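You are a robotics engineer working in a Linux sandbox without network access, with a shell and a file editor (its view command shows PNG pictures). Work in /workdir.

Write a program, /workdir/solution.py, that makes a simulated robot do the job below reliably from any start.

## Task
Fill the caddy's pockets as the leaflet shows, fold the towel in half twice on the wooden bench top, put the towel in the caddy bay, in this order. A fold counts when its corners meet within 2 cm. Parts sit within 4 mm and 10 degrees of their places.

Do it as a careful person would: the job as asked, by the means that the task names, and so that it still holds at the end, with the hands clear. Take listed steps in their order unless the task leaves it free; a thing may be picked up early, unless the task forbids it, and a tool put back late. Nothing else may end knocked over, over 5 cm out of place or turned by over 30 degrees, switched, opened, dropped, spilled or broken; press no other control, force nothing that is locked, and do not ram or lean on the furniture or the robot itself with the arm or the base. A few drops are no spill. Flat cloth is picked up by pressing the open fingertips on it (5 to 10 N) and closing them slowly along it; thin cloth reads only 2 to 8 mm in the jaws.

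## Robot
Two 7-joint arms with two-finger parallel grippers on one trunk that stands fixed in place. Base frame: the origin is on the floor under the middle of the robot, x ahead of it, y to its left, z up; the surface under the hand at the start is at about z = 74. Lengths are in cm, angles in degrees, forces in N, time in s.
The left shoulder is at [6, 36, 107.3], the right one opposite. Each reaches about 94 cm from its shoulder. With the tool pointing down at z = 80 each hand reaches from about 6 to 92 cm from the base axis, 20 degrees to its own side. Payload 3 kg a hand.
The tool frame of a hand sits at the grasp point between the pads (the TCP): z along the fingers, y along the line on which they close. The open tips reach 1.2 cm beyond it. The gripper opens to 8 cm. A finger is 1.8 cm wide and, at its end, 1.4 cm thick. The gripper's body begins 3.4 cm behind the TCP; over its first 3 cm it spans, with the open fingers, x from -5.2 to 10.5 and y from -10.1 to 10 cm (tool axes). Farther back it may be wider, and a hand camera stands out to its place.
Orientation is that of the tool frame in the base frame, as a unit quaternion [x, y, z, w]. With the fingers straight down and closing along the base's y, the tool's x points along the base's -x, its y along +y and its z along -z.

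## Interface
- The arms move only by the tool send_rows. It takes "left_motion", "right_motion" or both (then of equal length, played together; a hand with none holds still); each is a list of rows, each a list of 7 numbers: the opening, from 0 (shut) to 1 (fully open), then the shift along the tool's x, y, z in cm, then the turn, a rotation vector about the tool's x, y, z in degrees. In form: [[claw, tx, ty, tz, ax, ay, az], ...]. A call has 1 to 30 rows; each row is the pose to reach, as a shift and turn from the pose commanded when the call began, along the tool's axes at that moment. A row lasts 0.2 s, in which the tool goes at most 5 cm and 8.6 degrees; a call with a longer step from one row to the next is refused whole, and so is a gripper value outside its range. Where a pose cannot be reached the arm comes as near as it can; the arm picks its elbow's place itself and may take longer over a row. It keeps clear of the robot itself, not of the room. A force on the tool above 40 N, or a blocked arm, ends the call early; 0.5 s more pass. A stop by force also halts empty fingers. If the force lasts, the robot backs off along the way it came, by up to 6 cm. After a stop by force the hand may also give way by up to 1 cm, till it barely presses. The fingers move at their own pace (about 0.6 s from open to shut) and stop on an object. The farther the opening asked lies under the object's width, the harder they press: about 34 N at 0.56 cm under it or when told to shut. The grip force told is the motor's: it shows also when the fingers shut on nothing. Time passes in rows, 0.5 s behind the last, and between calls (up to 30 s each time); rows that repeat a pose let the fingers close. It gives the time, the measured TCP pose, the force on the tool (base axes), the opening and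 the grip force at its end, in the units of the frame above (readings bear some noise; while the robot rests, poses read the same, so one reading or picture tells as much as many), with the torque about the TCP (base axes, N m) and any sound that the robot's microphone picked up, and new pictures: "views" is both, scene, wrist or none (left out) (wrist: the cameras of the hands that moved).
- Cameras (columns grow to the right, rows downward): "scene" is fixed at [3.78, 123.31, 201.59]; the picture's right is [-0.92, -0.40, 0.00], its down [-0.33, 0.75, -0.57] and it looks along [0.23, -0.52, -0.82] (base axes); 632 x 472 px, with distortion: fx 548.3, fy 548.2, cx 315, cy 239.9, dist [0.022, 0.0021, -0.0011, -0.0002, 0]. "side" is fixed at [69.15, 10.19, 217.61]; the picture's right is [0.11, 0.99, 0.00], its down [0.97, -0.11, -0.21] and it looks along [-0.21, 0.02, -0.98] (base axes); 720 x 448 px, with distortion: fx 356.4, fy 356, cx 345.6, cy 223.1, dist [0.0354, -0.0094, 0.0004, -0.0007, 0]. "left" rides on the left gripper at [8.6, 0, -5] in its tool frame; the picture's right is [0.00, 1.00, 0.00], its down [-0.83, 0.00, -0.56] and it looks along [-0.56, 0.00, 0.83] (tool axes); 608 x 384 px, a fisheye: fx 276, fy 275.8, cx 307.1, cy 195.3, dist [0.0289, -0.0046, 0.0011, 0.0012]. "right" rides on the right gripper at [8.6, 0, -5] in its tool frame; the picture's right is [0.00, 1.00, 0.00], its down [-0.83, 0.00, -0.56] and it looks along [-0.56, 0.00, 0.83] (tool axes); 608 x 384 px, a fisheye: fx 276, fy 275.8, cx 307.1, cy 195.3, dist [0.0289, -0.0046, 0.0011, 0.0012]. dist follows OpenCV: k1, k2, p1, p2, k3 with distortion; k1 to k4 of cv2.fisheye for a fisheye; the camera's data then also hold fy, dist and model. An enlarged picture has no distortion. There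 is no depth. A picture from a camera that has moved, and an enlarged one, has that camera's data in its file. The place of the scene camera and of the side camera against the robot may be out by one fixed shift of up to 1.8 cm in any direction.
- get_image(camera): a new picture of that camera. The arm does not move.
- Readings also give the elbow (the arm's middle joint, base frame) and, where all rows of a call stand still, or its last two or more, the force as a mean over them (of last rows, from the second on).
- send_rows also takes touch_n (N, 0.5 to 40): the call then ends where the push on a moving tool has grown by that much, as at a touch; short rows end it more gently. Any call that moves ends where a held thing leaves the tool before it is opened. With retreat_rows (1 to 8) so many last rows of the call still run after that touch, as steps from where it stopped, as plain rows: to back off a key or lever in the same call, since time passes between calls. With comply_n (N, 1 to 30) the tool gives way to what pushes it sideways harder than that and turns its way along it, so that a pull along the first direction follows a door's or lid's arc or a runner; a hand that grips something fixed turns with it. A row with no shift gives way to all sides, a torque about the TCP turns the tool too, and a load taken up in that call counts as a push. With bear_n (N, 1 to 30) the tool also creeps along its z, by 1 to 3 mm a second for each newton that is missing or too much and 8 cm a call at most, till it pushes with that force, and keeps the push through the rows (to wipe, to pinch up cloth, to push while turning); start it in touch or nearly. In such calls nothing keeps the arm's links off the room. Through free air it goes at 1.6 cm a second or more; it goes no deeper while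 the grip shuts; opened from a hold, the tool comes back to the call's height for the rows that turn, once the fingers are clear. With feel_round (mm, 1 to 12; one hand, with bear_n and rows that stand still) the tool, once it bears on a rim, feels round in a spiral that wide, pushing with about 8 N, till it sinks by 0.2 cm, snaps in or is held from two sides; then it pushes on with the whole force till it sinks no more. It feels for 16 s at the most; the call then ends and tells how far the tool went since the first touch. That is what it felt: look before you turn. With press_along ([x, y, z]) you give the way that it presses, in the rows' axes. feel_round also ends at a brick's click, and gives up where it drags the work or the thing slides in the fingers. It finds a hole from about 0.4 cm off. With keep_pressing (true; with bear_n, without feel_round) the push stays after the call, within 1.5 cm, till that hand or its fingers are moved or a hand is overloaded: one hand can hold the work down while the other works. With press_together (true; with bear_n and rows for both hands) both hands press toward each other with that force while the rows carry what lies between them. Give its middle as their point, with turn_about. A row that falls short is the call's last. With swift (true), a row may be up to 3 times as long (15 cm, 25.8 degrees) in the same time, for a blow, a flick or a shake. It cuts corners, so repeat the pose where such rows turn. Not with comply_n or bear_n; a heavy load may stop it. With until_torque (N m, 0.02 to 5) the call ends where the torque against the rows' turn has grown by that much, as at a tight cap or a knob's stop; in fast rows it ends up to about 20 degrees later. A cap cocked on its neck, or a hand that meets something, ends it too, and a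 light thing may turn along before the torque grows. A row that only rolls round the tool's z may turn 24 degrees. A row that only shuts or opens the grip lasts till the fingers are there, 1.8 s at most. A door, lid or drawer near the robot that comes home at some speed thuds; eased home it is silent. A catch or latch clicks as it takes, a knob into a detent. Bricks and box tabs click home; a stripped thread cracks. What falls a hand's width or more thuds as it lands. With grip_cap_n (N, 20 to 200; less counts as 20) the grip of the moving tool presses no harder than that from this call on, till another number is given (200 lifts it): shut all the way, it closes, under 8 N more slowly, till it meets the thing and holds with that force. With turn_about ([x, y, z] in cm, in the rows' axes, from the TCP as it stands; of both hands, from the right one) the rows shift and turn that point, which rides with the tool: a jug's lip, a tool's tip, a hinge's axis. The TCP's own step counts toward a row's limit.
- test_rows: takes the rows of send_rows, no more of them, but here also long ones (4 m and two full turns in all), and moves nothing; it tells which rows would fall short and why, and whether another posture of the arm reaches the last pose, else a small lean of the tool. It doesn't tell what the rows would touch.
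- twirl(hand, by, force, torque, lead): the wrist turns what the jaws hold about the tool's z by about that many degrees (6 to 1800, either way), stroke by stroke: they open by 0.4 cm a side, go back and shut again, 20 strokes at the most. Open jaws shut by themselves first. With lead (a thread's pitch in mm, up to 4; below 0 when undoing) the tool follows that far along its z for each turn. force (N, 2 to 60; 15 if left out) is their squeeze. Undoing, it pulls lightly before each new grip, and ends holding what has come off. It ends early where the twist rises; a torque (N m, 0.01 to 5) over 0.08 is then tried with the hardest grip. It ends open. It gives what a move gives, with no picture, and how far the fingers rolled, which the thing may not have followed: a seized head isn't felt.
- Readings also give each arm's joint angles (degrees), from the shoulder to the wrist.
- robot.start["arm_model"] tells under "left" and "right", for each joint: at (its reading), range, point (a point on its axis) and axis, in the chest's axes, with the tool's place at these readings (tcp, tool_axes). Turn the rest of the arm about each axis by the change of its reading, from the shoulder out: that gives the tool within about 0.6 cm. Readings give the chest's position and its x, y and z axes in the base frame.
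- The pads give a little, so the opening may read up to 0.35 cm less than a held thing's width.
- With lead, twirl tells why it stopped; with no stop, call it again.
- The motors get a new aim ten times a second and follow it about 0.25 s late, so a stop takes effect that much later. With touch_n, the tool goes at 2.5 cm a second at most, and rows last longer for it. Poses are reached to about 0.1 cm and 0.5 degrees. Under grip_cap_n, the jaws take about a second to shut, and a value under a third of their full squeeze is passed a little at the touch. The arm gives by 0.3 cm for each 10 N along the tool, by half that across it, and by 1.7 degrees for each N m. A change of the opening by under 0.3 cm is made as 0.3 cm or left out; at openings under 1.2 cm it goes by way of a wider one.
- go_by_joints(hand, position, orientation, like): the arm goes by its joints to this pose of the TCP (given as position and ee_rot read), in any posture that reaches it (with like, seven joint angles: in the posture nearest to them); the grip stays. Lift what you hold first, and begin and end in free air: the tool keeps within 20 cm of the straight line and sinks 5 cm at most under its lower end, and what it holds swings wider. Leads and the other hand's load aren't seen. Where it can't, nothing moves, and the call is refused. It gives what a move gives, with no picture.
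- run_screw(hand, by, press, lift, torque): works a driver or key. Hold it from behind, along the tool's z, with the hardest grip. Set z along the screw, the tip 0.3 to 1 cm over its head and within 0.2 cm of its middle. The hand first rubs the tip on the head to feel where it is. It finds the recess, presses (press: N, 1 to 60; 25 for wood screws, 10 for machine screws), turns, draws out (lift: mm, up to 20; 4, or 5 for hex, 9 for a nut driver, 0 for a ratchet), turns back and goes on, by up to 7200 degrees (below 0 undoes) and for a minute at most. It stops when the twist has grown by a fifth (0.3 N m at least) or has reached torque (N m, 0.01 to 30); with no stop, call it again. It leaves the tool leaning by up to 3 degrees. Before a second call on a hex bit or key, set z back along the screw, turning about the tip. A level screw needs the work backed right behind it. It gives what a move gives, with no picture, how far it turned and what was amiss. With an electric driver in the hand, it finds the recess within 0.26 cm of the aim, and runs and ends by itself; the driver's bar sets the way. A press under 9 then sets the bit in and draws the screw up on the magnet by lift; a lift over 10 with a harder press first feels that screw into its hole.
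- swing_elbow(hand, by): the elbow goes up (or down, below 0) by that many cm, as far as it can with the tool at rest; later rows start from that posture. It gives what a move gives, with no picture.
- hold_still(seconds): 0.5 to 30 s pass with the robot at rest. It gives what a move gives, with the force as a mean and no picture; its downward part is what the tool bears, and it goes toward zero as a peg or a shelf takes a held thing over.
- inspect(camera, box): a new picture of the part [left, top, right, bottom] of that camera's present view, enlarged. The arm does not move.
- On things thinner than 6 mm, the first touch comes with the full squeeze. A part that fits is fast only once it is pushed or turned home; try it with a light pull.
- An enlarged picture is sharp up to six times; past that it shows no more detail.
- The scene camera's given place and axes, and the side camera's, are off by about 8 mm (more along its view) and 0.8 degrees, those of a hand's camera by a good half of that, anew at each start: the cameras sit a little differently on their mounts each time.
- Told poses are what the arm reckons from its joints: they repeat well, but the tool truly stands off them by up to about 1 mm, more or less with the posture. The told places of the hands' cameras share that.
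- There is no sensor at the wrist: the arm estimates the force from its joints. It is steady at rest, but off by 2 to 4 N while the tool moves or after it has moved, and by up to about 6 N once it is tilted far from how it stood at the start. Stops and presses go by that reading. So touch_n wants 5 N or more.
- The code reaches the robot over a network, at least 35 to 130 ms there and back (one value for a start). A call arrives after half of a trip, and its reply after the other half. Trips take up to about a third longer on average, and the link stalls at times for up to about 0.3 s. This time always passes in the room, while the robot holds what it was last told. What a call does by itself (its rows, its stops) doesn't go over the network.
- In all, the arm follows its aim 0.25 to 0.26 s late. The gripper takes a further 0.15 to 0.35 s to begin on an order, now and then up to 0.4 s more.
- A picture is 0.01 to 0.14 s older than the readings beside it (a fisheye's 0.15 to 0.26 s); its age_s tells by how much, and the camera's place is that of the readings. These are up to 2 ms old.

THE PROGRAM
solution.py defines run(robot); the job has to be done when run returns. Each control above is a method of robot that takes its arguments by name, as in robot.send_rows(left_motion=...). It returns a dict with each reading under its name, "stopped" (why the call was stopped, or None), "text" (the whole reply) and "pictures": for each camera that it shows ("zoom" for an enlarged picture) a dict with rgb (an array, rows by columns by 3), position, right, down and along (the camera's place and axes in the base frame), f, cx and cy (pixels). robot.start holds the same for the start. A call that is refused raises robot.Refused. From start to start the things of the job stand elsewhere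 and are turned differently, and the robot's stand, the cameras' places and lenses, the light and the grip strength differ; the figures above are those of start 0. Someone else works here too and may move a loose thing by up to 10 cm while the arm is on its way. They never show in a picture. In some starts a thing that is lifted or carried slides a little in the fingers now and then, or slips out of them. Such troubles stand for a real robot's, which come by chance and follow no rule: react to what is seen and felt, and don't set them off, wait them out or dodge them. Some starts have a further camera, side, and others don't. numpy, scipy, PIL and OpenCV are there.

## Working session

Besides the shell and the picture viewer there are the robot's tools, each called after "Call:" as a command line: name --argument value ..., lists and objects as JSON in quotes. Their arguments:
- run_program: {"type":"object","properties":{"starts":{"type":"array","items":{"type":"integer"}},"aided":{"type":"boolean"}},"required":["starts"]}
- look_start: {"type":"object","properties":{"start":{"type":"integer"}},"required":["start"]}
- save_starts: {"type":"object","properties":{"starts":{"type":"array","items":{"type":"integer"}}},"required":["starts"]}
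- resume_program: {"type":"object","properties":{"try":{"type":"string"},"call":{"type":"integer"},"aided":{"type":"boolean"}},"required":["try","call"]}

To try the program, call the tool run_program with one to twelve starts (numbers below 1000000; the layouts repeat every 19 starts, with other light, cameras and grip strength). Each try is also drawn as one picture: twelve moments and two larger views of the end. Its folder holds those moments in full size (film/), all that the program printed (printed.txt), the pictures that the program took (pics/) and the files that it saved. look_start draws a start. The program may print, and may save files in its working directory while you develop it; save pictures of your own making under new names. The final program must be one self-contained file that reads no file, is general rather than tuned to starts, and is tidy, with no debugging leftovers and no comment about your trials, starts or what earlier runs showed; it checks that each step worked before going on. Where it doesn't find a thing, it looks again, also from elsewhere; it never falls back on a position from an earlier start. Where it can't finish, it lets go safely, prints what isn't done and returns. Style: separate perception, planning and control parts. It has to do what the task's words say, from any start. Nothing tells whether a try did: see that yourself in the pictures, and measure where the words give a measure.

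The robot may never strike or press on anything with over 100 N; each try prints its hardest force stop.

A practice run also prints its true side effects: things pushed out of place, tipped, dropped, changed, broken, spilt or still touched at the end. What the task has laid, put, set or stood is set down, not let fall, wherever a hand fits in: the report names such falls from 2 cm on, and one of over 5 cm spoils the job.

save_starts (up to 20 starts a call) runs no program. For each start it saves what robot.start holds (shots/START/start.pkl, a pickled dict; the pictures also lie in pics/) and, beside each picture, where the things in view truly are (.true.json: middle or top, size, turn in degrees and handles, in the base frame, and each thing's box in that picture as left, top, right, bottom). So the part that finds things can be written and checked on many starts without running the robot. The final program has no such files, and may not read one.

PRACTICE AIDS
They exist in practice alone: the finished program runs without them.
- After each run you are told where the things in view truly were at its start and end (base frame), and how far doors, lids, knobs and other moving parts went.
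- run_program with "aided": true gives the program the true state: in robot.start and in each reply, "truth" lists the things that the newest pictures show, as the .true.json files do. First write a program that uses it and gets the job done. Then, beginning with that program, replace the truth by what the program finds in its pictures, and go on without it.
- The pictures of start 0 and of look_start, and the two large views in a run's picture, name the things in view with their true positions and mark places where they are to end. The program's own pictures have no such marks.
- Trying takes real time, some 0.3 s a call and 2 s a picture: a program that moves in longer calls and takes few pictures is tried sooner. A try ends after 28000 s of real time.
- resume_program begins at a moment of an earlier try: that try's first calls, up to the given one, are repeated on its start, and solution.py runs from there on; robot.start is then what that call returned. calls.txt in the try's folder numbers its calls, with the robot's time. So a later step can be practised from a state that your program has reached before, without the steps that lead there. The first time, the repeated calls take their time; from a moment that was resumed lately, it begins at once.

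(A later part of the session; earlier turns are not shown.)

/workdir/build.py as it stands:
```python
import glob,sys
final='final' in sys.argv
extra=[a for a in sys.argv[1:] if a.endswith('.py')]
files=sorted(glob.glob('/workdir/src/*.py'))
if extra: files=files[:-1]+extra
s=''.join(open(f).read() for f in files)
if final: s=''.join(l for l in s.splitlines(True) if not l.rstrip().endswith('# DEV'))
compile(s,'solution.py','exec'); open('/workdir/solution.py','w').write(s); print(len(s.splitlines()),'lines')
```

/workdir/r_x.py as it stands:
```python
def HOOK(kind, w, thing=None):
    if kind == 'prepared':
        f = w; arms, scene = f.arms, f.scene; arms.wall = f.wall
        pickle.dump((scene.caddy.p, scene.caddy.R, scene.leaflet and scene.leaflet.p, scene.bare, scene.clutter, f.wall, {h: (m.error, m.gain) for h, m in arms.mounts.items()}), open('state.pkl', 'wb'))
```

```bash
cd /workdir; cat lf.py; python lf.py 104 2>&1 | cut -c1-260 | head -120
```

```text
import sys,re
run=sys.argv[1]
for s in sys.argv[2:]:
    print('\n==',s,end=' '); last=''
    for l in open(f'runs/{run}_start{s}/log.txt'):
        l=re.sub(r'^\[\d+\] ','',l.rstrip()).replace('np.float64','').replace(', ',',')
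        l=re.sub(r' +',' ',l).replace('[ ','[').replace(' ]',']')
        if l.startswith('@ flat'): print('z',[round(c[2]-74,1) for c in eval(l[7:])],end=' '); on=1
        elif l.startswith('@'):
            m=re.search(r'size (\[.*?\]) notch (\[.*?\]) area \d+ \| (pairs.*?) \[.*?\] (.*)',l)
            if m: print('\n  ',*m.groups(),end=' ')
            else: print(*l.split()[1:2],*re.findall(r'max ([\d.]+)',l),end=' ')
        elif l.startswith('#') and 'area' in l: last=l.split()[0]
        elif l.startswith('SPREAD'): print('\n SPREAD',l.split()[1],last,end=' ')
        elif l.startswith('round'): print('r',end=' ')
        elif l.startswith(('REDO','RESULT','STUCK','Trace','clamped','PARTS','FORCED','IRONED','no room','by joints')): print(l[:14] if l[0] in 'Rb' else l[:22],end=' ')
        elif l.startswith('sweep') and l.count('yaw')==2: print(re.findall(r' w([\d.]+)',l),end=' ')
        elif l.startswith('sweep'): sw=re.findall(r' w([\d.]+)',l)
        elif 'SHORT' in l or 'orce' in l or 'REFUSED' in l: print('\n   !',l[:100],end=' ')
        if l.startswith('clamped'): print('w1',*sw,end=' ')
```

```bash
cd /workdir; cat src/d_towel.py src/e_towel.py
```

```text
# ======================================================================================
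# Perception: the towel
# ======================================================================================

CROSS_STRIPES = (5.7, 19.5)     # from a corner to where the first two stripes meet the long edge
CELL_CM = 0.2
BENCH_GRID = np.stack(np.meshgrid(np.arange(24, 84, CELL_CM), np.arange(-20, 100, CELL_CM), [TABLE + 0.15],
                                  indexing='ij'), -1)[:, :, 0]


def round_brush(radius):
    return cv2.getStructuringElement(cv2.MORPH_ELLIPSE, (2 * int(radius / CELL_CM) + 1,) * 2)


def cells_at(points):
    """The column and row of BENCH_GRID under each point."""
    return (points - BENCH_GRID[0, 0])[..., 1::-1] / CELL_CM


def in_sight(view, solids, height):
    """The cells of BENCH_GRID that a view shows, with some solids (each given by its corners) in the way."""
    eye, hidden = view.pose.p, np.zeros(BENCH_GRID.shape[:2], np.uint8)
    for corners in solids:
        spots = eye + (corners - eye) * (BENCH_GRID[0, 0, 2] + height - eye[2]) / np.minimum(corners[:, 2:] - eye[2], -1)
        cv2.fillConvexPoly(hidden, cv2.convexHull(np.int32(cells_at(spots).round())), 1)
    return (sample(view.clear, view.project(BENCH_GRID + height * Z)) > 0.5) & (cv2.dilate(hidden, round_brush(0.2)) == 0)


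def is_red(r, g, b, tinge):
    """The towel's colour, with at most so much of a yellow tinge."""
    return (r - g > 0.2 * r + 8) & (g - b < tinge * (r - g)) & (b - g < 0.4 * (r - g))


def towel_mask(view, grid, seen):
    """The cells of a grid in which a view shows the towel: red cloth, and the pale stripes that adjoin it."""
    r, g, b = np.moveaxis(sample(view.rgb, view.project(grid)) + 6, -1, 0)
    red = cv2.morphologyEx(np.uint8(seen & is_red(r, g, b, 0.21)), cv2.MORPH_OPEN, round_brush(0.4))
    pale = seen & (r * b > 0.96 * g * g) & (r > 1.06 * g) & (g - b < 0.14 * r) & (r > 70)
    cloth = cv2.morphologyEx(red | pale & cv2.dilate(red, round_brush(1.0)), cv2.MORPH_OPEN, round_brush(0.2))
    return cv2.morphologyEx(cloth, cv2.MORPH_CLOSE, round_brush(0.8)) > 0


def find_towel(views, caddy, height=0.0):
    """The towel's outline. From two sides, its raised parts count where they stand."""
    walls, grid = [caddy(solid.corners) for solid in CADDY_BODY[1:]], BENCH_GRID + height * Z
    seen = np.array([in_sight(view, walls, height) for view in views])
    masks = np.array([towel_mask(view, grid, cells) for view, cells in zip(views, seen)])
    mask = ndimage.binary_fill_holes(largest_patch(masks.any(0) & (masks | ~seen).all(0)))
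    colours = np.array([sample(view.rgb, view.project(grid)) + 1 for view in views])
    pale = (ramp(colours[..., 1] / colours[..., 0], 0.42, 0.6) * masks).max(0)
    return Outline(mask, seen.any(0), np.float32(pale * cv2.erode(np.uint8(mask), round_brush(0.4))))


def rise_at(corner, view, caddy, height):
    """How far the towel stands above a height at a corner, by how far beyond it a slanted view shows the cloth."""
    sight, points = corner - view.pose.p, find_towel([view], caddy, height).points - corner
    beyond = points[np.linalg.norm(points, axis=1) < 5, :2] @ sight[:2]
    return max(beyond, default=0.0) * -sight[2] / (sight[:2] @ sight[:2])


def spot_tips(view, holder):
    """Where a view shows the lowest tips of the towel that hangs from a point, in the upright plane through that point."""
    aside = unit(np.cross(holder - view.pose.p, Z))
    upright = Pose(holder, np.array([-Z, aside, np.cross(aside, Z)]).T) @ Pose(-BENCH_GRID[0, BENCH_GRID.shape[1] // 2])
    grid = upright(BENCH_GRID)
    seen = (sample(view.clear, view.project(grid)) > 0.5) & (abs((grid - holder) @ aside) < 20)
    red = seen & is_red(*np.moveaxis(sample(view.rgb, view.project(grid)) + 6, -1, 0), 0.55)
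    outline = Outline(largest_patch(ndimage.binary_closing(red | towel_mask(view, grid, seen), np.ones((7, 3)))), seen)
    tips = [corner.tip for corner in outline.corners if corner.tip[0] > outline.points[:, 0].max() - 3]
    cloth = BENCH_GRID[outline.mask]
    return [upright(cloth[np.linalg.norm(cloth - tip, axis=1) < 3.4].mean(0)) for tip in tips]


def meeting_point(eyes, spots):
    """How far the lines of sight from some eyes to some spots miss a common point, and that point."""
    across = np.eye(3) - np.einsum('ni,nj->nij', *[unit(np.subtract(spots, eyes))] * 2)
    point = np.linalg.solve(across.sum(0), np.einsum('nij,nj->i', across, eyes))
    return np.linalg.norm(np.einsum('nij,nj->ni', across, point - eyes), axis=1).max(), point


def find_tip(views, holder):
    """A point just inside the hanging towel's lowest tip, on which some level views agree; or None."""
    eyes = np.array([view.pose.p for view in views])
    matches = [meeting_point(eyes, spots) for spots in itertools.product(*[spot_tips(view, holder) for view in views])]
    LOG('tips', [(round(float(m), 2), p) for m, p in matches])  # DEV
    points = [point for miss, point in matches if miss < 0.8 and np.linalg.norm((point - holder)[:2]) < 13]
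    return min(points, key=lambda point: point[2], default=None)


@dataclass(eq=False)
class Corner:
    """A convex corner of the towel's outline."""
    tip: np.ndarray
    sides: np.ndarray       # the directions in which the outline leaves the tip: clockwise, anticlockwise
    straight: np.ndarray    # how far the outline runs straight along each of them

    @property
    def angle(self):
        return angle_between(*self.sides)

    @property
    def outward(self):
        return -unit(self.sides.sum(0))

    @property
    def doubt(self):
        """Near 0 for what looks like a true corner of the cloth, lying flat."""
        return max(self.angle - 92, (88 - self.angle) / 3, 0) / 15 + np.maximum(7 - self.straight, 0).sum() / 6

    def __repr__(self): return f'({self.tip[0]:.1f},{self.tip[1]:.1f} a{self.angle:.0f} s{self.straight[0]:.0f}/{self.straight[1]:.0f})'  # DEV


class Outline:
    """The towel's outline on the bench: points at even spacing, anticlockwise."""

    def __init__(self, mask, seen, pale=None):
        self.mask, self.pale, self.area = mask, pale, mask.sum() * CELL_CM ** 2
        self.points = np.zeros((0, 3))
        self.all_corners, self.corners = [], []     # the second list leaves out those that may be partly hidden
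        if self.area < 10:
            return
        ring = max(cv2.findContours(np.uint8(mask), cv2.RETR_EXTERNAL, cv2.CHAIN_APPROX_NONE)[0], key=len)[:, 0]
        ring = ndimage.gaussian_filter1d(BENCH_GRID[ring[:, 1], ring[:, 0]], 1.0, axis=0, mode='wrap')
        ring = ring if np.cross(ring, np.roll(ring, -1, 0))[:, 2].sum() > 0 else ring[::-1]
        along = np.r_[0, np.cumsum(np.linalg.norm(np.roll(ring, -1, 0) - ring, axis=1))]
        self.points = np.stack([np.interp(np.arange(0, along[-1], CELL_CM), along[:-1], axis, period=along[-1])
                                for axis in ring.T], -1)
        span = int(3.0 / CELL_CM)
        back, ahead = (unit(np.roll(self.points, shift, 0) - self.points) for shift in (span, -span))
        bend = np.degrees(np.arctan2(np.cross(ahead, back)[:, 2], -(ahead * back).sum(1)))
        peaks = (bend > 40) & (bend == ndimage.maximum_filter1d(bend, 2 * span, mode='wrap'))
        free = sample(cv2.erode(np.float32(seen), round_brush(0.6), borderValue=0), cells_at(self.points)) > 0.5
        self.all_corners = [self._corner(index) for index in np.flatnonzero(peaks)]
        self.corners = list(itertools.compress(self.all_corners, free[peaks]))

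    def _corner(self, index):
        ring = np.roll(self.points, -index, 0)
        runs = [ring[:len(ring) // 2:-1], ring[:len(ring) // 2]]
        lines = [fit_line(run[int(0.8 / CELL_CM):int(5.0 / CELL_CM)]) for run in runs]
        (start, way), (other_start, other_way) = lines
        tip = start + way * np.cross(other_start - start, other_way)[2] / (np.cross(way, other_way)[2] + 1e-9)
        tip = tip if np.linalg.norm(tip - ring[0]) < 0.9 else ring[0]
        return Corner(tip, np.array([way, other_way]), np.array([straight_length(run) for run in runs]))

    def long_side(self, corner):
        """The direction of a corner's side, if the stripes show it as a long edge that nothing lies on; else None."""
        stripe, shift, skew, depth = np.meshgrid(CROSS_STRIPES, np.arange(-2.8, 1.5, 0.2), np.linspace(-0.24, 0.24, 7),
                                                 np.arange(1.5, 6, 0.5), indexing='ij')
        along = (stripe + shift + skew * (depth - 3.5))[..., None]
        for way, turning in zip(corner.sides, (-Z, Z)):
            pale = sample(self.pale, cells_at(corner.tip + along * way + depth[..., None] * np.cross(turning, way)))
            if pale.mean(-1).max((1, 2)).min() > 0.75:
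                return way
        return None

    def nearest(self, point, within):
        """The corner nearest to a point, or None."""
        near = [corner for corner in self.corners if np.linalg.norm((corner.tip - point)[:2]) < within]
        return min(near, key=lambda corner: np.linalg.norm(corner.tip - point), default=None)

    def closest_point(self, point):
        return self.points[np.linalg.norm(self.points - point, axis=1).argmin()]

    def bulge(self, first, second):
        """How far the outline strays from the straight line between two corners."""
        return max(np.linalg.norm(self.closest_point(point) - point) for point in np.linspace(first.tip, second.tip, 20))

    def inner_points(self):
        """Points well inside the outline, the innermost first."""
        depth = ndimage.distance_transform_edt(self.mask)[::5, ::5] * CELL_CM
        return BENCH_GRID[::5, ::5][depth > 2.8][np.argsort(-depth[depth > 2.8])]

    def extent(self, way):
        """How far the outline reaches back and forth along a direction."""
        return np.percentile(self.points @ way, (4, 96))


class Sheet:
    """The rectangle that the folded towel fills; its first side is the one nearest to a given direction."""

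    def __init__(self, outline, near):
        self.outline = outline
        angle = cv2.minAreaRect(np.float32(outline.points[:, :2]))[2]
        self.along = turn(Z, heading(near) + wrap(angle - heading(near), 90)) @ X
        self.across = np.cross(self.along, Z)
        axes = np.array([self.along, self.across])
        extents = np.array([outline.extent(way) for way in axes])
        self.middle, self.size = extents.mean(1) @ axes + outline.points[0, 2] * Z, np.ptp(extents, axis=1)
        self.corners = np.array([self.spot(*signs) for signs in ((1, 1), (1, -1), (-1, -1), (-1, 1))])
        self.notches = np.array([np.linalg.norm(outline.closest_point(corner) - corner) for corner in self.corners])

    def spot(self, along, across):
        """A point on the sheet; -1 and 1 stand for its edges."""
        return self.middle + (along * self.size[0] * self.along + across * self.size[1] * self.across) / 2

    def is_like(self, size, slack, notch):
        """Is it a rectangle of a size, with corners that lack no more than a notch?"""
        return abs(self.size - size).max() < slack and self.notches.max() < notch

    def __repr__(self): return f'sheet {self.middle[:2]} h{heading(self.along):.0f} size {self.size} notch {self.notches}'  # DEV


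def fit_line(points):
    """A point on the line that fits some points best, and its direction from the first toward the last."""
    way = np.linalg.svd(points - points.mean(0), full_matrices=False)[2][0]
    return points.mean(0), way * np.sign(way @ (points[-1] - points[0]))


def straight_length(run):
    """How far a run of points keeps close to its chord."""
    for end in range(10, len(run), 3):
        chord = run[end] - run[3]
        if abs(np.cross(run[3:end] - run[3], unit(chord))[:, 2]).max() > 0.35 + 0.02 * np.linalg.norm(chord):
            return np.linalg.norm(run[end - 3] - run[0])
    return np.linalg.norm(run[-1] - run[0])


def find_bench_edge(views, y_from, y_to):
    """The x of the wooden bench's near edge, by each of the views that show it from over the bench."""
    strip = BENCH_GRID[:int(16 / CELL_CM), (BENCH_GRID[0, :, 1] > y_from) & (BENCH_GRID[0, :, 1] < y_to)] - 0.15 * Z
    edges = []
    for view in views:
        rgb = sample(view.rgb, view.project(strip))
        rise = ndimage.gaussian_filter1d(np.percentile(rgb[..., 1] - rgb[..., 2], 65, axis=1), 1.5, order=1)
        top = int(rise.argmax())
        if rise[top] > 3 and view.pose.p[0] > strip[top, 0, 0] + 2:
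            near = slice(max(top - 3, 0), top + 4)
            edges.append(np.average(strip[near, 0, 0], weights=np.maximum(rise[near], 0) ** 2))
    return edges


# ======================================================================================
# Planning: poses and pinches for the towel
# ======================================================================================

TOWEL_LONG, TOWEL_SHORT = 39.2, 27.3
STRIP, PACKET = (39.3, 13.7), (19.8, 13.7)      # the towel's size when folded once and twice
BAY_MIDDLE, BAY_SIZE = (0.0, 4.0), (29.8, 19.6)     # in the caddy's frame
HOLD_YAW = {'left': -90.0, 'right': 90.0}       # jaws closing along x, cameras on the outer sides
WRIST_BACK, WRIST_ASIDE = 20.7, 8.8             # the wrist's middle, from the TCP
DIAGONAL = 40.5                                 # hands farther apart than this hold opposite corners
TIP_HEIGHT = 30.0                               # where the hanging towel's lowest tip is taken
RIDGE = 4.8                                     # the opening from which a ridge is gathered
SCOOP_TILT, SCOOP_PITCH = 45.0, 16.0            # how the tool leans to take the towel from the bench's edge
OVERHANG = 2.4                                  # how far the towel juts out for that
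SCOOP_ASIDE = 0.33                              # it is taken this share of the way from its middle to its corners


def at_height(point, height):
    return vec(*point[:2], TABLE + height)


def in_reach(hand, pose):
    x, y, z = pose.inv()(SHOULDERS[hand]) + WRIST_BACK * Z
    return 21.0 < np.hypot(np.hypot(x, y) - WRIST_ASIDE, z) < 71.0


def least_lean(hand, R, points, axis, most):
    """A tool's orientation, leaned about an axis by as little as brings some points within reach; or None."""
    turns = (turn(axis, angle) @ R for angle in sorted(range(-most, most + 1), key=abs))
    return next((R for R in turns if all(in_reach(hand, Pose(point, R)) for point in points)), None)


def cloth_pose(hand, point, yaw=None, pitch=0.0, roll=0.0):
    """A downward tool at a point. It leans, and then stays back, as far as the arm's reach demands."""
    upright = turn(Y, roll) @ tool_turn(HOLD_YAW[hand] if yaw is None else yaw, pitch)
    for near in point - np.arange(0, 20, 0.5)[:, None] * X:
        R = least_lean(hand, upright, [near], np.cross(Z, near - SHOULDERS[hand]), 38)
        if R is not None:
            return Pose(near, R)
    return Pose(point, upright)


def abreast(point, span, roll=0.0):
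    """Poses of the hands side by side, the right one at a point. Close together, they lean away from each other."""
    pitch = -np.clip(2 * (34 - span), 0, 25)
    right = cloth_pose('right', point, pitch=pitch, roll=roll)
    return {'left': cloth_pose('left', right.p + span * Y, pitch=pitch, roll=roll), 'right': right}


def sideways(hand, point, pitch, swing=0.0):
    """A tool that points toward the other arm's side, swung so far toward the robot. At a pitch of -90 it is level."""
    return Pose(point, tool_turn(HOLD_YAW[hand] * (1 + swing / 90), pitch))


def scoop_pose(lower_tip, opening, tilt=SCOOP_TILT, pitch=SCOOP_PITCH):
    """The left tool tilted toward the robot, by its lower finger's tip. The arm needs the pitch to tilt it there."""
    R = turn(Y, -tilt) @ tool_turn(90, pitch)
    return Pose(lower_tip + opening / 2 * turn(Y, -tilt) @ X - (TIP + 0.2) * R[:, 2], R)


def yaw_along(way, near):
    """The yaw, nearest to a given one, at which the jaws close along a direction."""
    return near + wrap(heading(way) - 90 - near, 180)


@dataclass(eq=False)
class Pinch:
    """One finger pins the cloth, the other sweeps its edge in from outside and presses it against the first."""
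    hand: str
    edge: np.ndarray        # where the sweep meets the edge, at the height of what the cloth lies on
    way: np.ndarray         # from the pinning finger toward the sweeping one
    yaw: float
    depth: float = 4.8
    margin: float = 1.0
    step: float = 0.2       # the pinning finger stands this much higher than the other
    travel: float = 1.0     # the sweeping finger's share of the closing

    @property
    def opening(self):
        return self.depth + self.margin

    def point(self, closed=0.0, lift=0.0):
        """Where the TCP is when the jaws have closed by this share."""
        return self.edge + self.way * ((0.5 + closed * (0.5 - self.travel)) * self.opening - self.depth) + (TIP + 0.1 + lift) * Z

    def turn(self):
        """The tool's orientation, or None where the arm doesn't get there with both fingers down."""
        R = tool_turn(self.yaw)
        R = least_lean(self.hand, R, [self.point(0), self.point(1), self.point(0, 5)], R[:, 1], 22)
        return None if R is None else turn(np.cross(Z, self.way), np.degrees(self.step / (self.opening + 1))) @ R

    def pose(self, closed=0.0, lift=0.0):
        return Pose(self.point(closed, lift), self.turn)

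    def fits(self, relief):
        return (self.turn is not None and self.edge[0] > BENCH_EDGE + 1.5
                and relief.clearance(self.pose(lift=0.3)(hand_points(self.opening))) > 0.2)


def ridge_pinch(hand, point, way, yaw):
    """Both fingers stand on the cloth and close evenly, raising a ridge through a point."""
    return Pinch(hand, point, way, yaw_along(way, yaw), depth=RIDGE / 2, margin=RIDGE / 2, step=0.0, travel=0.5)


def corner_pinch(hand, corner, relief, step=0.2):
    """The best pinch of a corner that keeps clear of all else, or None."""
    inside, pinches = corner.tip - 1.7 * corner.outward, []
    for yaw in middle_yaw(hand, corner.tip) + np.arange(-135, 136, 10):
        way = turn(Z, yaw) @ Y
        way = way * np.sign(way @ corner.outward)
        pinch = Pinch(hand, inside + way * (way @ (corner.tip - inside)), way, yaw, step=step)
        askew = angle_between(way, corner.outward)
        if askew < 50 and pinch.fits(relief):
            pinches.append((askew / 45 + angle_between(pinch.turn[:, 2], -Z) / 10 + abs(yaw - HOLD_YAW[hand]) / 120, pinch))
    return min(pinches, key=lambda rated: rated[0])[1] if pinches else None


@dataclass(eq=False)
class Edge:
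    """A long edge of the towel, by its two corners."""
    outline: Outline
    left: Corner
    right: Corner

    @property
    def along(self):
        return unit(self.left.tip - self.right.tip)

    @property
    def is_flat(self):
        """Does the towel lie flat from this edge to beyond its midline, as its corners and sides tell?"""
        left, right = self.left, self.right
        return (abs(TOWEL_LONG - 0.1 - np.linalg.norm(left.tip - right.tip)) < 1.3 and max(left.doubt, right.doubt) < 0.8
                and min(left.straight[0], right.straight[1]) > 17 and angle_between(self.along, Y) < 30
                and angle_between(left.sides[1], -self.along) < 30 and self.outline.bulge(left, right) < 2.8)

    def midline_pinches(self, relief):
        """Pinches of both ends of the towel's long midline, or None."""
        inward, pinches = np.cross(self.along, Z), []
        for hand, corner, way in (('left', self.left, -self.along), ('right', self.right, self.along)):
            droop = 0.3 * max(BENCH_EDGE - corner.tip[0], 0)
            end = self.outline.closest_point(corner.tip + (TOWEL_SHORT / 2 - 0.05 - droop) * inward)
            choice = (ridge_pinch(hand, end + inset * way, -inward, HOLD_YAW[hand]) for inset in (1.6, 1.1, 2.4, 3.2))
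            pinches.append(next((pinch for pinch in choice if pinch.fits(relief)), None))
        return pinches if all(pinches) else None


def flat_edge(outline):
    """The near edge of the towel, if it lies flat; else None."""
    edges = (Edge(outline, *pair) for pair in itertools.permutations(outline.all_corners, 2))
    return next((edge for edge in edges if edge.is_flat and outline.area > 0.55 * TOWEL_LONG * TOWEL_SHORT), None)


def leads_to(outline, corner, point):
    """Does a long edge, with nothing lying on it, lead from a corner to a point?"""
    span = (point - corner.tip) * (1, 1, 0)
    way = outline.long_side(corner) if corner.doubt < 2.3 and 32 < np.linalg.norm(span) < 41.5 else None
    return way is not None and angle_between(way, span) < 17


def long_edges(outline):
    """The long edges by whose corners the towel would hang open, the most promising first."""
    edges = [Edge(outline, left, right) for left, right in itertools.permutations(outline.all_corners, 2)
             if left.tip[1] > right.tip[1] + 24 and right.tip[0] < BENCH_EDGE + 20
             and (leads_to(outline, left, right.tip) or leads_to(outline, right, left.tip))]
    return sorted(edges, key=lambda edge: edge.left.doubt + edge.right.doubt + (edge.left.tip[0] + edge.right.tip[0]) / 50)


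def is_folded(outline):
    """Does the towel lie in a neat rectangle, half its size or less?"""
    return outline.area < 0.55 * TOWEL_LONG * TOWEL_SHORT and Sheet(outline, X).notches.max() < 2.6


def is_neat_strip(sheet, leniency):
    """Do the two layers cover each other? The corners tell, also where the strip lies a little curved."""
    corners = [min(sheet.outline.all_corners, key=lambda corner: np.linalg.norm(corner.tip - spot), default=None)
               for spot in sheet.corners]
    if not all(corner and corner.doubt < 0.9 * leniency ** 2 for corner in corners):
        return False
    tips = np.array([corner.tip for corner in corners])
    excess = np.linalg.norm(tips - np.roll(tips, 1, 0), axis=1) - np.tile(STRIP, 2)
    return bool((excess < leniency * np.tile((1.1, 0.7), 2)).all() and excess.min() > -2.6 and sheet.notches.max() < 2.6)


def lies_in_bay(sheet, caddy):
    corners = caddy.inv()(sheet.corners)
    return bool((abs(corners[:, :2] - BAY_MIDDLE) < np.add(BAY_SIZE, 0.6) / 2).all())
```

```bash
cd /workdir; python lf.py 104 1102 1103 1104 1105 1106 1107 1110 1113 1115 1119 2>&1 | grep -v '^   !' | cut -c1-250
```

```text
== 1102 
 SPREAD 471.8 #9 z [0.1, 0.1, 0.1, 0.3] ['0.24', '0.24'] 
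   [39.28 14.2] [0.16 1.01 0.85 0.06] pairs 0.4 0.5 max 39.4 [[0.0,0.0,0.2],[0.2,0.3,0.1],[0.1,-39.1,0.3],[-0.2,-38.8,0.5]] clamped 0.38 w1 0.42 
   [19.74 13.66] [0.68 0.37 0.39 0.14] pairs 0.4 0.4 max 0.8 [[0.0,0.0,0.2],[-0.4,-0.2,0.2],[-0.5,-0.2,0.6],[-0.4,0.1,0.9]] pressed 0.8 
   [19.48 13.8] [0.74 0.32 0.24 0.53] pairs 0.4 0.5 max 0.9 [[0.0,0.0,-0.9],[-0.3,-0.1,-1.1],[-0.6,-0.1,-0.7],[-0.7,0.1,-0.3]] clamp 1.1 hang 1.3 turned 1.4 down 1.3 by joints left 
   [19.82 14.01] [0.72 0.7 0.45 0.29] pairs 0.9 0.2 max 1.0 [[0.0,0.0,0.9],[0.3,0.9,0.9],[0.4,0.8,1.3],[0.3,0.7,1.4]] pressed 1.0 RESULT [] 681. 
== 1103 Traceback (most recent call last):
  File "/workdir/lf.py", line 5, in <module>
    for l in open(f'runs/{run}_start{s}/log.txt'):
             ~~~~^^^^^^^^^^^^^^^^^^^^^^^^^^^^^^^^
FileNotFoundError: [Errno 2] No such file or directory: 'runs/104_start1103/log.txt'
```

```bash
cd /workdir; S=$(ls -d runs/104_start* | sed 's/.*start//'); echo $S; python lf.py 104 $S 2>&1 | grep -v '^   !' | cut -c1-230
```

```text
1102 1104 1105 1106 1107 1108 1109 1110 1113 1115 1119 1120

== 1102 
 SPREAD 471.8 #9 z [0.1, 0.1, 0.1, 0.3] ['0.24', '0.24'] 
   [39.28 14.2] [0.16 1.01 0.85 0.06] pairs 0.4 0.5 max 39.4 [[0.0,0.0,0.2],[0.2,0.3,0.1],[0.1,-39.1,0.3],[-0.2,-38.8,0.5]] clamped 0.38 w1 0.42 
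   [19.74 13.66] [0.68 0.37 0.39 0.14] pairs 0.4 0.4 max 0.8 [[0.0,0.0,0.2],[-0.4,-0.2,0.2],[-0.5,-0.2,0.6],[-0.4,0.1,0.9]] pressed 0.8 
   [19.48 13.8] [0.74 0.32 0.24 0.53] pairs 0.4 0.5 max 0.9 [[0.0,0.0,-0.9],[-0.3,-0.1,-1.1],[-0.6,-0.1,-0.7],[-0.7,0.1,-0.3]] clamp 1.1 hang 1.3 turned 1.4 down 1.3 by joints left 
   [19.82 14.01] [0.72 0.7 0.45 0.29] pairs 0.9 0.2 max 1.0 [[0.0,0.0,0.9],[0.3,0.9,0.9],[0.4,0.8,1.3],[0.3,0.7,1.4]] pressed 1.0 RESULT [] 681. 
== 1104 PARTS [] 250.8 r by joints righ r 
 SPREAD 448.1 #16 z [0.1, 0.2, 2.3, 0.1] ['0.25', '0.25'] 
   [38.7 15.69] [1.16 2.19 2.4 1.28] pairs 0.7 1.2 max 39.6 [[0.0,0.0,0.3],[0.4,0.6,0.1],[0.5,-38.0,0.1],[-0.2,-39.0,0.3]] REDO r r by joints left 
 SPREAD 692.3 #38 z [0.1, 1.3, 0.9, 0.1] ['0.3', '0.25'] 
   [38.42 14.97] [1.06 1.67 1.86 0.47] pairs 0.3 0.9 max 39.2 [[0.0,0.0,0.3],[0.1,-0.3,0.2],[0.8,-39.2,0.1],[0.0,-38.9,0.1]] clamped 0.4 w1 0.3 
   [19.96 15.45] [1.16 1.8 1.87 0.39] pairs 1.0 0.3 max 3.8 [[0.0,0.0,0.4],[0.9,0.1,0.9],[-1.3,-2.9,0.1],[-1.2,-2.6,0.2]] REDO r r r 
 SPREAD 1136.1 #75 z [0.4, 0.8, 0.9, 0.1] ['0.28', '0.3'] 
   [39.27 14.06] [0.33 0.73 0.73 0.27] pairs 0.5 0.9 max 38.9 [[0.0,0.0,0.6],[0.2,0.0,0.1],[0.0,-38.8,0.1],[-0.3,-38.9,0.9]] clamped 0.33 w1 0.2 
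   [21.13 13.75] [1.03 0.83 1.68 0.93] pairs 2.2 2.5 max 2.5 [[0.0,0.0,0.1],[-1.6,-1.4,0.5],[-1.5,-1.8,0.6],[-0.3,0.3,1.1]] REDO r 
 SPREAD 1377.4 #91 z [1.0, 0.2, 0.5, 0.1] ['0.25', '0.25'] 
   [39.36 14.57] [0.61 0.93 1.55 0.18] pairs 1.4 1.3 max 39.8 [[0.0,0.0,1.2],[0.4,-1.2,0.5],[0.4,-39.8,0.6],[-0.7,-39.1,0.3]] clamped 0.38 w1 0.4 
   [19.6 14.4] [1.15 0.54 0.95 0.13] pairs 1.7 0.6 max 2.0 [[0.0,0.0,0.1],[0.9,-1.0,1.2],[-0.7,-1.5,1.2],[-0.2,-1.2,1.4]] pressed 1.8 
   [19.86 14.43] [1.16 0.6 0.79 0.88] pairs 1.1 0.5 max 2.5 [[0.0,0.0,-1.5],[-0.2,-0.8,-0.7],[-1.7,-1.4,-0.4],[-1.4,-1.0,-0.3]] clamp 2.9 hang 3.1 turned 3.0 STUCK it takes too lon 
== 1105 
 SPREAD 537.4 #11 z [0.1, 0.1, 0.6, 0.1] ['0.25', '0.25'] by joints left 
   [38.76 14.98] [1.22 1.86 1.83 0.48] pairs 0.8 0.6 max 39.5 [[0.0,0.0,0.3],[0.8,-0.1,0.1],[0.7,-39.2,0.1],[0.2,-39.5,0.3]] clamped 0.39 w1 0.28 
   [20.01 13.78] [0.57 0.5 0.41 0.58] pairs 1.4 0.4 max 1.4 [[0.0,0.0,0.1],[-0.8,-1.0,0.6],[-0.3,-0.2,0.6],[-0.4,0.1,0.9]] pressed 1.3 
   [20.46 14.39] [0.69 0.69 0.34 0.63] pairs 1.6 0.7 max 1.6 [[0.0,0.0,-1.0],[-1.0,-1.2,-0.7],[-0.5,-0.3,-0.5],[-0.7,0.1,0.1]] clamp 1.5 hang 1.5 turned 1.3 down 1.5 by joints left 
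   [20.02 13.93] [0.49 0.71 0.63 0.44] pairs 1.5 0.5 max 1.5 [[0.0,0.0,0.7],[0.9,1.1,1.0],[0.7,0.8,1.0],[0.4,0.5,1.3]] pressed 1.4 RESULT [] 757. 
== 1106 
 SPREAD 616.5 #23 z [0.1, 2.7, 0.8, 0.1] ['0.24', '0.22'] 
   [39.33 13.74] [0.24 0.52 0.88 0.11] pairs 1.0 0.4 max 39.1 [[0.0,0.0,1.8],[0.9,-0.2,1.5],[-0.4,-39.1,0.1],[-0.7,-38.9,0.2]] clamped 0.36 w1 0.25 
   [19.68 13.61] [0.58 0.49 0.32 0.32] pairs 1.0 0.3 max 1.0 [[0.0,0.0,0.1],[-0.6,-0.8,0.3],[-0.7,-0.1,0.3],[-0.5,0.1,0.5]] pressed 1.0 
   [19.34 14.] [0.7 0.74 0.92 0.44] pairs 1.1 0.3 max 1.1 [[0.0,0.0,-1.4],[-0.7,-0.8,-1.5],[-0.9,0.1,-1.3],[-0.8,0.2,-1.0]] clamp 1.9 hang 1.6 turned 1.4 down 1.6 by joints left 
   [19.68 13.62] [0.83 0.45 0.43 0.33] pairs 1.2 0.6 max 1.2 [[0.0,0.0,0.7],[0.9,0.8,0.7],[0.9,0.6,0.9],[0.4,0.3,1.0]] pressed 1.1 RESULT [] 844. 
== 1107 
 SPREAD 408.0 #15 z [0.1, 0.9, 0.9, 0.1] ['0.31', '0.31'] 
   [39.01 14.27] [0.31 0.86 0.94 0.03] pairs 0.6 0.8 max 39.7 [[0.0,0.0,0.7],[0.1,0.1,0.1],[0.1,-39.2,0.1],[-0.6,-39.6,0.2]] clamped 0.39 w1 0.45 
   [19.92 13.78] [0.51 0.43 0.37 0.53] pairs 1.1 0.9 max 1.1 [[0.0,0.0,0.1],[-0.8,-0.7,0.2],[-0.4,-0.9,0.4],[-0.9,-0.2,0.5]] pressed 1.1 
   [19.61 14.19] [0.96 0.54 0.11 0.24] pairs 1.3 0.8 max 1.3 [[0.0,0.0,-1.1],[-1.1,-0.7,-0.9],[-0.8,-0.9,-0.6],[-1.1,-0.2,-0.5]] clamp 1.7 hang 1.7 turned 1.7 down 1.8 by joints left 
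   [19.42 13.92] [0.76 0.12 0.67 0.29] pairs 1.1 0.6 max 1.6 [[0.0,0.0,0.7],[0.7,0.7,1.1],[0.5,1.4,1.2],[0.5,0.8,1.3]] pressed 1.6 RESULT [] 624. 
== 1108 
== 1109 
 SPREAD 1297.6 #30 z [1.4, 0.1, 0.1, 0.1] ['0.45', '0.54'] 
   [39.51 14.18] [0.45 0.98 0.77 0.08] pairs 1.4 0.8 max 39.6 [[0.0,0.0,1.5],[0.3,0.4,0.2],[0.9,-39.2,0.3],[0.2,-38.8,0.4]] clamped 0.45 w1 0.48 
   [19.95 13.7] [0.46 0.63 0.43 0.26] pairs 0.6 0.9 max 1.1 [[0.0,0.0,0.1],[0.1,-0.6,0.3],[-0.4,-0.7,0.8],[0.1,0.0,0.9]] pressed 1.1 
   [20.16 14.36] [1.21 0.56 0.58 0.16] pairs 1.2 0.9 max 2.5 [[0.0,0.0,-1.9],[-0.9,-0.5,-1.2],[-1.8,-0.5,-0.3],[-1.3,0.2,0.0]] clamp 2.1 hang 1.5 turned 2.2 down 2.8 by joints left 
   [19.65 13.95] [0.65 0.73 0.42 0.35] pairs 1.3 0.7 max 1.6 [[0.0,0.0,0.7],[0.2,1.3,0.8],[0.4,1.3,1.5],[0.0,0.7,1.5]] pressed 1.5 RESULT ['the s 
== 1110 
 SPREAD 575.3 #32 z [0.1, 0.6, 0.3, 1.6] ['0.29', '0.24'] 
   [39.46 14.04] [0.26 0.92 0.89 0.12] pairs 0.2 1.8 max 39.3 [[0.0,0.0,0.5],[0.1,-0.2,0.4],[0.7,-39.3,0.1],[0.1,-38.8,1.7]] clamped 0.41 w1 0.48 
   [19.81 13.84] [0.55 0.63 0.38 0.42] pairs 1.4 1.5 max 2.3 [[0.0,0.0,0.4],[-0.9,-1.0,0.1],[-0.9,-0.2,0.8],[-0.4,-0.2,2.2]] pressed 2.1 REDO r 
 SPREAD 1070.5 #65 z [0.8, 1.6, 1.0, 0.1] ['0.29', '0.22'] 
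   [39.86 14.05] [0.24 0.65 1.16 1.54] pairs 0.8 2.9 max 39.1 [[0.0,0.0,0.9],[0.2,0.0,0.1],[2.3,-39.0,0.8],[-0.5,-38.8,0.1]] clamped 0.41 w1 0.49 
   [19.82 15.2] [0.92 1.32 1.07 0.72] pairs 1.3 3.9 max 3.9 [[0.0,0.0,0.1],[0.1,-0.6,1.3],[-0.2,-1.6,1.6],[0.8,1.9,0.1]] REDO r 
 SPREAD 1435.1 #91 z [0.3, 0.3, 0.1, 1.3] ['0.24', '0.27'] 
   [40.21 15.1] [0.69 1.72 2.71 0.11] pairs 1.9 6.8 max 38.4 [[0.0,0.0,0.4],[0.1,-1.9,0.1],[5.4,-36.3,0.1],[-1.1,-38.4,0.3]] REDO r r STUCK it takes too lon 
== 1113 
 SPREAD 1493.2 #78 z [0.1, 3.1, 0.5, 0.1] ['0.23', '0.23'] 
   [38.8 14.79] [0.89 1.81 1.6 0.71] pairs 1.2 1.3 max 40.0 [[0.0,0.0,0.3],[0.3,1.1,0.6],[0.2,-37.8,0.2],[-0.4,-38.9,0.3]] clamped 0.39 w1 0.39 STUCK it takes too lon RESULT ['the b 
== 1115 
 SPREAD 472.5 #9 z [0.1, 1.9, 0.1, 0.1] ['0.25', '0.25'] 
   [39.07 14.62] [0.63 1.36 1.26 0.16] pairs 0.4 1.2 max 39.4 [[0.0,0.0,0.1],[0.3,0.3,0.1],[1.3,-39.1,0.1],[0.1,-38.8,0.1]] clamped 0.65 w1 0.42 
   [20.35 14.12] [0.87 0.72 0.92 0.81] pairs 0.7 1.5 max 2.1 [[0.0,0.0,0.4],[-0.2,-0.5,0.9],[-1.2,-1.7,0.5],[-0.1,-0.8,0.9]] pressed 2.1 
   [20.86 14.15] [0.98 0.89 0.62 0.3] pairs 0.4 1.6 max 2.0 [[0.0,0.0,-0.2],[-0.3,-0.3,-0.1],[-1.3,-1.5,-0.3],[-0.1,-0.6,0.2]] clamp 2.6 hang 2.8 turned 2.9 down 3.0 by joints left 
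   [20.09 14.55] [0.84 0.65 1.11 0.45] pairs 0.7 1.0 max 2.1 [[0.0,0.0,1.2],[0.0,0.5,1.7],[1.0,1.8,1.3],[0.1,1.3,1.5]] REDO r r 
 SPREAD 890.8 #35 z [0.1, 1.0, 0.1, 1.1] ['0.25', '0.25'] 
   [39.45 14.39] [0.18 0.96 0.96 0.15] pairs 0.5 1.5 max 39.5 [[0.0,0.0,0.2],[0.3,0.4,0.1],[-0.1,-39.1,0.3],[-0.6,-38.5,1.6]] clamped 0.4 w1 0.45 
   [20.05 13.82] [0.53 0.38 0.56 0.22] pairs 0.5 1.2 max 1.7 [[0.0,0.0,0.4],[-0.1,-0.4,0.7],[-0.5,-0.2,1.0],[0.0,0.1,2.1]] pressed 1.5 REDO r r 
 SPREAD 1248.9 #60 z [0.1, 0.3, 0.9, 1.7] ['0.25', '0.35'] 
   [39.26 14.36] [0.67 1.18 1.87 0.05] pairs 0.7 2.1 max 39.6 [[0.0,0.0,0.1],[0.4,-0.6,0.1],[0.6,-39.6,0.8],[1.0,-37.9,1.9]] clamped 0.45 w1 0.23 
   [20.85 14.71] [1.08 1.85 1.7 0.8] pairs 3.0 2.7 max 4.9 [[0.0,0.0,0.8],[-1.5,-2.6,1.3],[-0.1,0.5,1.1],[2.4,0.3,2.0]] REDO r 
 SPREAD 1490.9 #76 z [0.1, 2.0, 1.2, 1.0] ['0.25', '0.25'] 
   [39.26 14.31] [0.39 0.94 1.56 0.11] pairs 0.6 2.9 max 38.5 [[0.0,0.0,0.2],[0.6,0.0,0.1],[3.6,-37.8,1.7],[1.1,-38.4,3.0]] clamped 0.3 w1 0.8 STUCK it takes too lon RESULT ['the t 
== 1119 
 SPREAD 660.1 #11 z [0.1, 1.8, 0.7, 0.3] ['0.24', '0.24'] 
   [38.63 14.56] [0.45 0.96 1.46 0.3] pairs 2.0 0.3 max 39.0 [[0.0,0.0,2.2],[1.8,-0.4,1.5],[-0.2,-38.8,0.1],[-0.4,-39.0,0.3]] clamped 0.4 w1 0.29 
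   [19.84 13.83] [0.64 0.47 0.35 0.2] pairs 1.5 0.5 max 1.9 [[0.0,0.0,0.1],[-0.1,-1.3,0.9],[-0.1,0.1,1.4],[-0.1,0.3,1.9]] pressed 1.5 
   [20.39 14.28] [0.51 0.53 0.36 0.98] pairs 1.8 0.8 max 1.8 [[0.0,0.0,-1.2],[-1.0,-1.3,-0.5],[-0.8,0.1,-0.4],[-1.0,0.3,0.3]] clamp 1.6 hang 1.5 turned 1.8 down 1.8 by joints left 
   [19.51 13.86] [0.49 0.49 0.3 0.32] pairs 1.3 0.4 max 1.3 [[0.0,0.0,0.7],[0.2,1.1,1.4],[0.3,0.7,1.6],[0.2,0.5,1.9]] pressed 1.3 REDO r 
 SPREAD 1011.6 #29 z [0.1, 0.9, 2.6, 0.1] ['0.24', '0.22'] 
   [39.19 14.46] [0.37 0.8 1.37 0.3] pairs 0.5 0.6 max 39.6 [[0.0,0.0,0.2],[0.5,-0.2,0.1],[0.2,-39.6,0.6],[-0.4,-39.4,0.5]] clamped 0.44 w1 0.46 
   [19.96 13.95] [0.69 0.38 0.54 0.33] pairs 0.7 0.8 max 1.3 [[0.0,0.0,0.1],[-0.1,-0.6,0.4],[-0.6,-0.9,0.9],[-0.3,-0.2,0.8]] pressed 1.3 
   [20.67 14.33] [0.68 0.46 0.55 1.18] pairs 0.6 0.8 max 1.3 [[0.0,0.0,-0.7],[-0.1,-0.6,-0.5],[-0.8,-0.9,-0.1],[-0.4,-0.2,-0.1]] clamp 1.4 hang 1.2 turned 1.6 down 1.5 by joints left 
   [19.42 14.12] [0.81 0.42 0.47 0.3] pairs 0.7 0.6 max 1.8 [[0.0,0.0,0.7],[0.0,0.6,1.0],[0.6,1.6,1.4],[0.3,1.1,1.4]] pressed 1.8 RESULT [] 1218 
== 1120 
```

```bash
cd /workdir; grep -h "pressed" runs/104_start*/log.txt | cut -c1-150; for d in runs/104_start*; do echo $d $(awk '/PARTS/{exit} /SHORT/{n++} END{print n+0}' $d/log.txt) $(grep -h PARTS $d/log.txt | cut -c1-80); done; for d in runs/104_start*; do awk '/PARTS/{exit} {print}' $d/log.txt; done | grep -E '^\[[0-9]+\] +[0-9.]+ [a-zA-Z]' | sed -E 's/^\[[0-9]+\] +[0-9.]+ //; s/[0-9.]+/N/g' | cut -c1-70 | sort | uniq -c | sort -rn | head; grep -n "def move_caddy" -A12 src/*.py; grep -n "def refit_caddy" -A14 src/*.py; cat mkfull.sh
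```

```text
[1298] @ pressed -0.20 | pairs 0.4 0.4 max 0.8 [35.9, 61.9] [[0.0, 0.0, 0.2], [-0.4, -0.2, 0.2], [-0.5, -0.2, 0.6], [-0.4, 0.1, 0.9]]
[1550] @ pressed -0.42 | pairs 0.9 0.2 max 1.0 [59.9, 6.8] [[0.0, 0.0, 0.9], [0.3, 0.9, 0.9], [0.4, 0.8, 1.3], [0.3, 0.7, 1.4]]
[4969] @ pressed -0.21 | pairs 1.0 0.5 max 1.8 [36.7, 61.5] [[0.0, 0.0, 0.1], [0.5, -0.8, 0.3], [-0.8, -1.5, 0.7], [-0.6, -1.1, 0.8]]
[1468] @ pressed 0.08 | pairs 1.3 0.6 max 1.3 [35.8, 61.7] [[0.0, 0.0, 0.1], [-0.8, -0.9, 0.5], [-0.3, -0.3, 0.4], [-0.5, 0.1, 0.8]]
[1735] @ pressed -0.15 | pairs 1.4 0.5 max 1.4 [59.0, 7.1] [[0.0, 0.0, 0.7], [0.9, 1.1, 0.9], [0.7, 0.8, 1.0], [0.4, 0.5, 1.3]]
[1859] @ pressed -0.19 | pairs 1.0 0.2 max 1.0 [36.2, 61.8] [[0.0, 0.0, 0.1], [-0.6, -0.8, 0.1], [-0.7, 0.0, 0.2], [-0.5, 0.1, 0.3]]
[2174] @ pressed -0.26 | pairs 1.1 0.6 max 1.1 [59.6, 7.0] [[0.0, 0.0, 0.7], [0.8, 0.8, 0.7], [0.8, 0.6, 0.8], [0.3, 0.3, 0.9]]
[1293] @ pressed -0.25 | pairs 1.1 0.9 max 1.1 [36.3, 62.8] [[0.0, 0.0, 0.1], [-0.8, -0.7, 0.2], [-0.4, -0.9, 0.4], [-0.9, -0.2, 0.5]]
[1551] @ pressed -0.09 | pairs 1.0 0.6 max 1.6 [60.0, 6.6] [[0.0, 0.0, 0.7], [0.7, 0.6, 1.1], [0.5, 1.4, 1.2], [0.6, 0.8, 1.3]]
[3202] @ pressed -0.09 | pairs 0.6 0.9 max 1.1 [35.2, 62.1] [[0.0, 0.0, 0.1], [0.1, -0.6, 0.3], [-0.4, -0.7, 0.8], [0.1, 0.0, 0.9]]
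[3504] @ pressed -0.11 | pairs 1.2 0.8 max 1.5 [60.0, 6.6] [[0.0, 0.0, 0.7], [0.1, 1.2, 0.8], [0.4, 1.2, 1.5], [-0.1, 0.6, 1.5]]
[1943] @ pressed 0.92 | pairs 1.4 1.5 max 2.1 [35.7, 51.9] [[0.0, 0.0, 0.4], [-1.0, -0.9, 0.1], [-1.0, -0.2, 0.6], [-0.6, -0.1, 2.0]]
[1339] @ pressed -0.36 | pairs 0.7 1.5 max 2.1 [36.6, 62.4] [[0.0, 0.0, 0.3], [-0.2, -0.5, 0.8], [-1.2, -1.7, 0.5], [-0.1, -0.8, 0.9]]
[2732] @ pressed 1.02 | pairs 0.5 1.1 max 1.5 [36.0, 61.8] [[0.0, 0.0, 0.4], [-0.1, -0.5, 0.6], [-0.5, -0.3, 0.9], [-0.1, 0.1, 1.9]]
[1633] @ pressed 0.68 | pairs 1.4 0.4 max 1.5 [36.1, 61.2] [[0.0, 0.0, 0.1], [-0.3, -1.2, 0.7], [-0.2, 0.1, 0.6], [-0.2, 0.3, 0.9]]
[1908] @ pressed 1.22 | pairs 1.3 0.2 max 1.3 [58.6, 7.4] [[0.0, 0.0, 0.7], [0.3, 1.1, 1.4], [0.3, 0.6, 1.6], [0.2, 0.5, 1.8]]
[2864] @ pressed 0.25 | pairs 0.7 0.8 max 1.3 [35.8, 61.7] [[0.0, 0.0, 0.1], [-0.1, -0.6, 0.4], [-0.6, -0.9, 0.8], [-0.3, -0.2, 0.7]]
[3194] @ pressed 0.68 | pairs 0.7 0.5 max 1.8 [59.0, 6.9] [[0.0, 0.0, 0.7], [0.0, 0.6, 1.0], [0.6, 1.5, 1.4], [0.3, 1.1, 1.4]]
runs/104_start1102 0 [619] PARTS [] 333.6
runs/104_start1104 0 [490] PARTS [] 250.8
runs/104_start1105 0 [703] PARTS [] 363.8
runs/104_start1106 0 [591] PARTS [] 299.6
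runs/104_start1107 0 [455] PARTS [] 222.0
runs/104_start1108 80
runs/104_start1109 3 [1522] PARTS ['the servo is not in its pocket'] 902.3
runs/104_start1110 0 [446] PARTS [] 214.8
runs/104_start1113 111 [1691] PARTS ['the battery pack is not in its pocket', 'the cell is not in its p
runs/104_start1115 0 [664] PARTS [] 329.5
runs/104_start1119 2 [902] PARTS [] 497.5
runs/104_start1120 73
     71 stopped in row N (right hand): the force on the tool changed by as muc
     19 stopped in row N (right hand): the held thing left the tool; the comma
      5 stopped in row N (right hand): it sank and bears again, or is held fro
      1 stopped in row N (right hand): the arm was blocked (arm near the robot
src/d_find.py:58:    def move_caddy(self, pose):
src/d_find.py-59-        """Take over a new pose of the caddy, with the parts that are in it."""
src/d_find.py-60-        for part in [part for part in self.parts if self.is_home(part)]:
src/d_find.py-61-            part.pose = pose @ self.caddy.inv() @ part.pose
src/d_find.py-62-        self.caddy = pose
src/d_find.py-63-
src/d_find.py-64-    def fixtures(self):
src/d_find.py-65-        """The things that parts may rest on, as (solid, pose)."""
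src/d_find.py-66-        return [(s, self.caddy) for s in CADDY_BODY] + [(s, self.board) for s in BOARD if self.board]
src/d_find.py-67-
src/d_find.py-68-    def holes_at(self, point, kind):
src/d_find.py-69-        """The holes in which a kind of part may stand at a point: the height of each one's floor, and its depth."""
src/d_find.py-70-        holes = [(self.goal(pocket).p, FOAM_TOP - CADDY_FLOOR, 0.7) for pocket in POCKETS if pocket[0] is kind]
src/d_find.py:203:def refit_caddy(views, caddy, parts, reaches=(0.5, 0.3, 0.2)):
src/d_find.py-204-    """The caddy's pose brought up to date, and the share of its outline that the views bear out."""
src/d_find.py-205-    views, solids = caddy_in_view(views, caddy, parts)
src/d_find.py-206-    caddy = fit_on_level(solids, caddy, caddy.p, views, reaches, inertia=20 if reaches[0] < 1 else 0.5)
src/d_find.py-207-    matched, shown = outline_score(CADDY, caddy, views)
src/d_find.py-208-    return caddy, matched / max(shown, 1.0)
src/d_find.py-209-
src/d_find.py-210-
src/d_find.py-211-def evidence(view, colour, caddy):
src/d_find.py-212-    """Per pixel: 1 for a part's own colour, 0 where something else may hide it, below 0 for the background."""
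src/d_find.py-213-    own, unsure = view.colour(colour), np.max([view.colour(c) for c in PART_COLOURS], axis=0)
src/d_find.py-214-    if colour == 'black':
src/d_find.py-215-        # The foam and the floor under the bench are dark as well. Small patches of metal tell, too.
src/d_find.py-216-        foam = view.region(caddy([(x, y, FOAM_TOP) for x in range(-15, 16, 5) for y in (-14.2, -5.8)]))
src/d_find.py-217-        rows, cols = own.shape
cat src/z_run.py r_x.py > r_run.py; python build.py r_run.py
```

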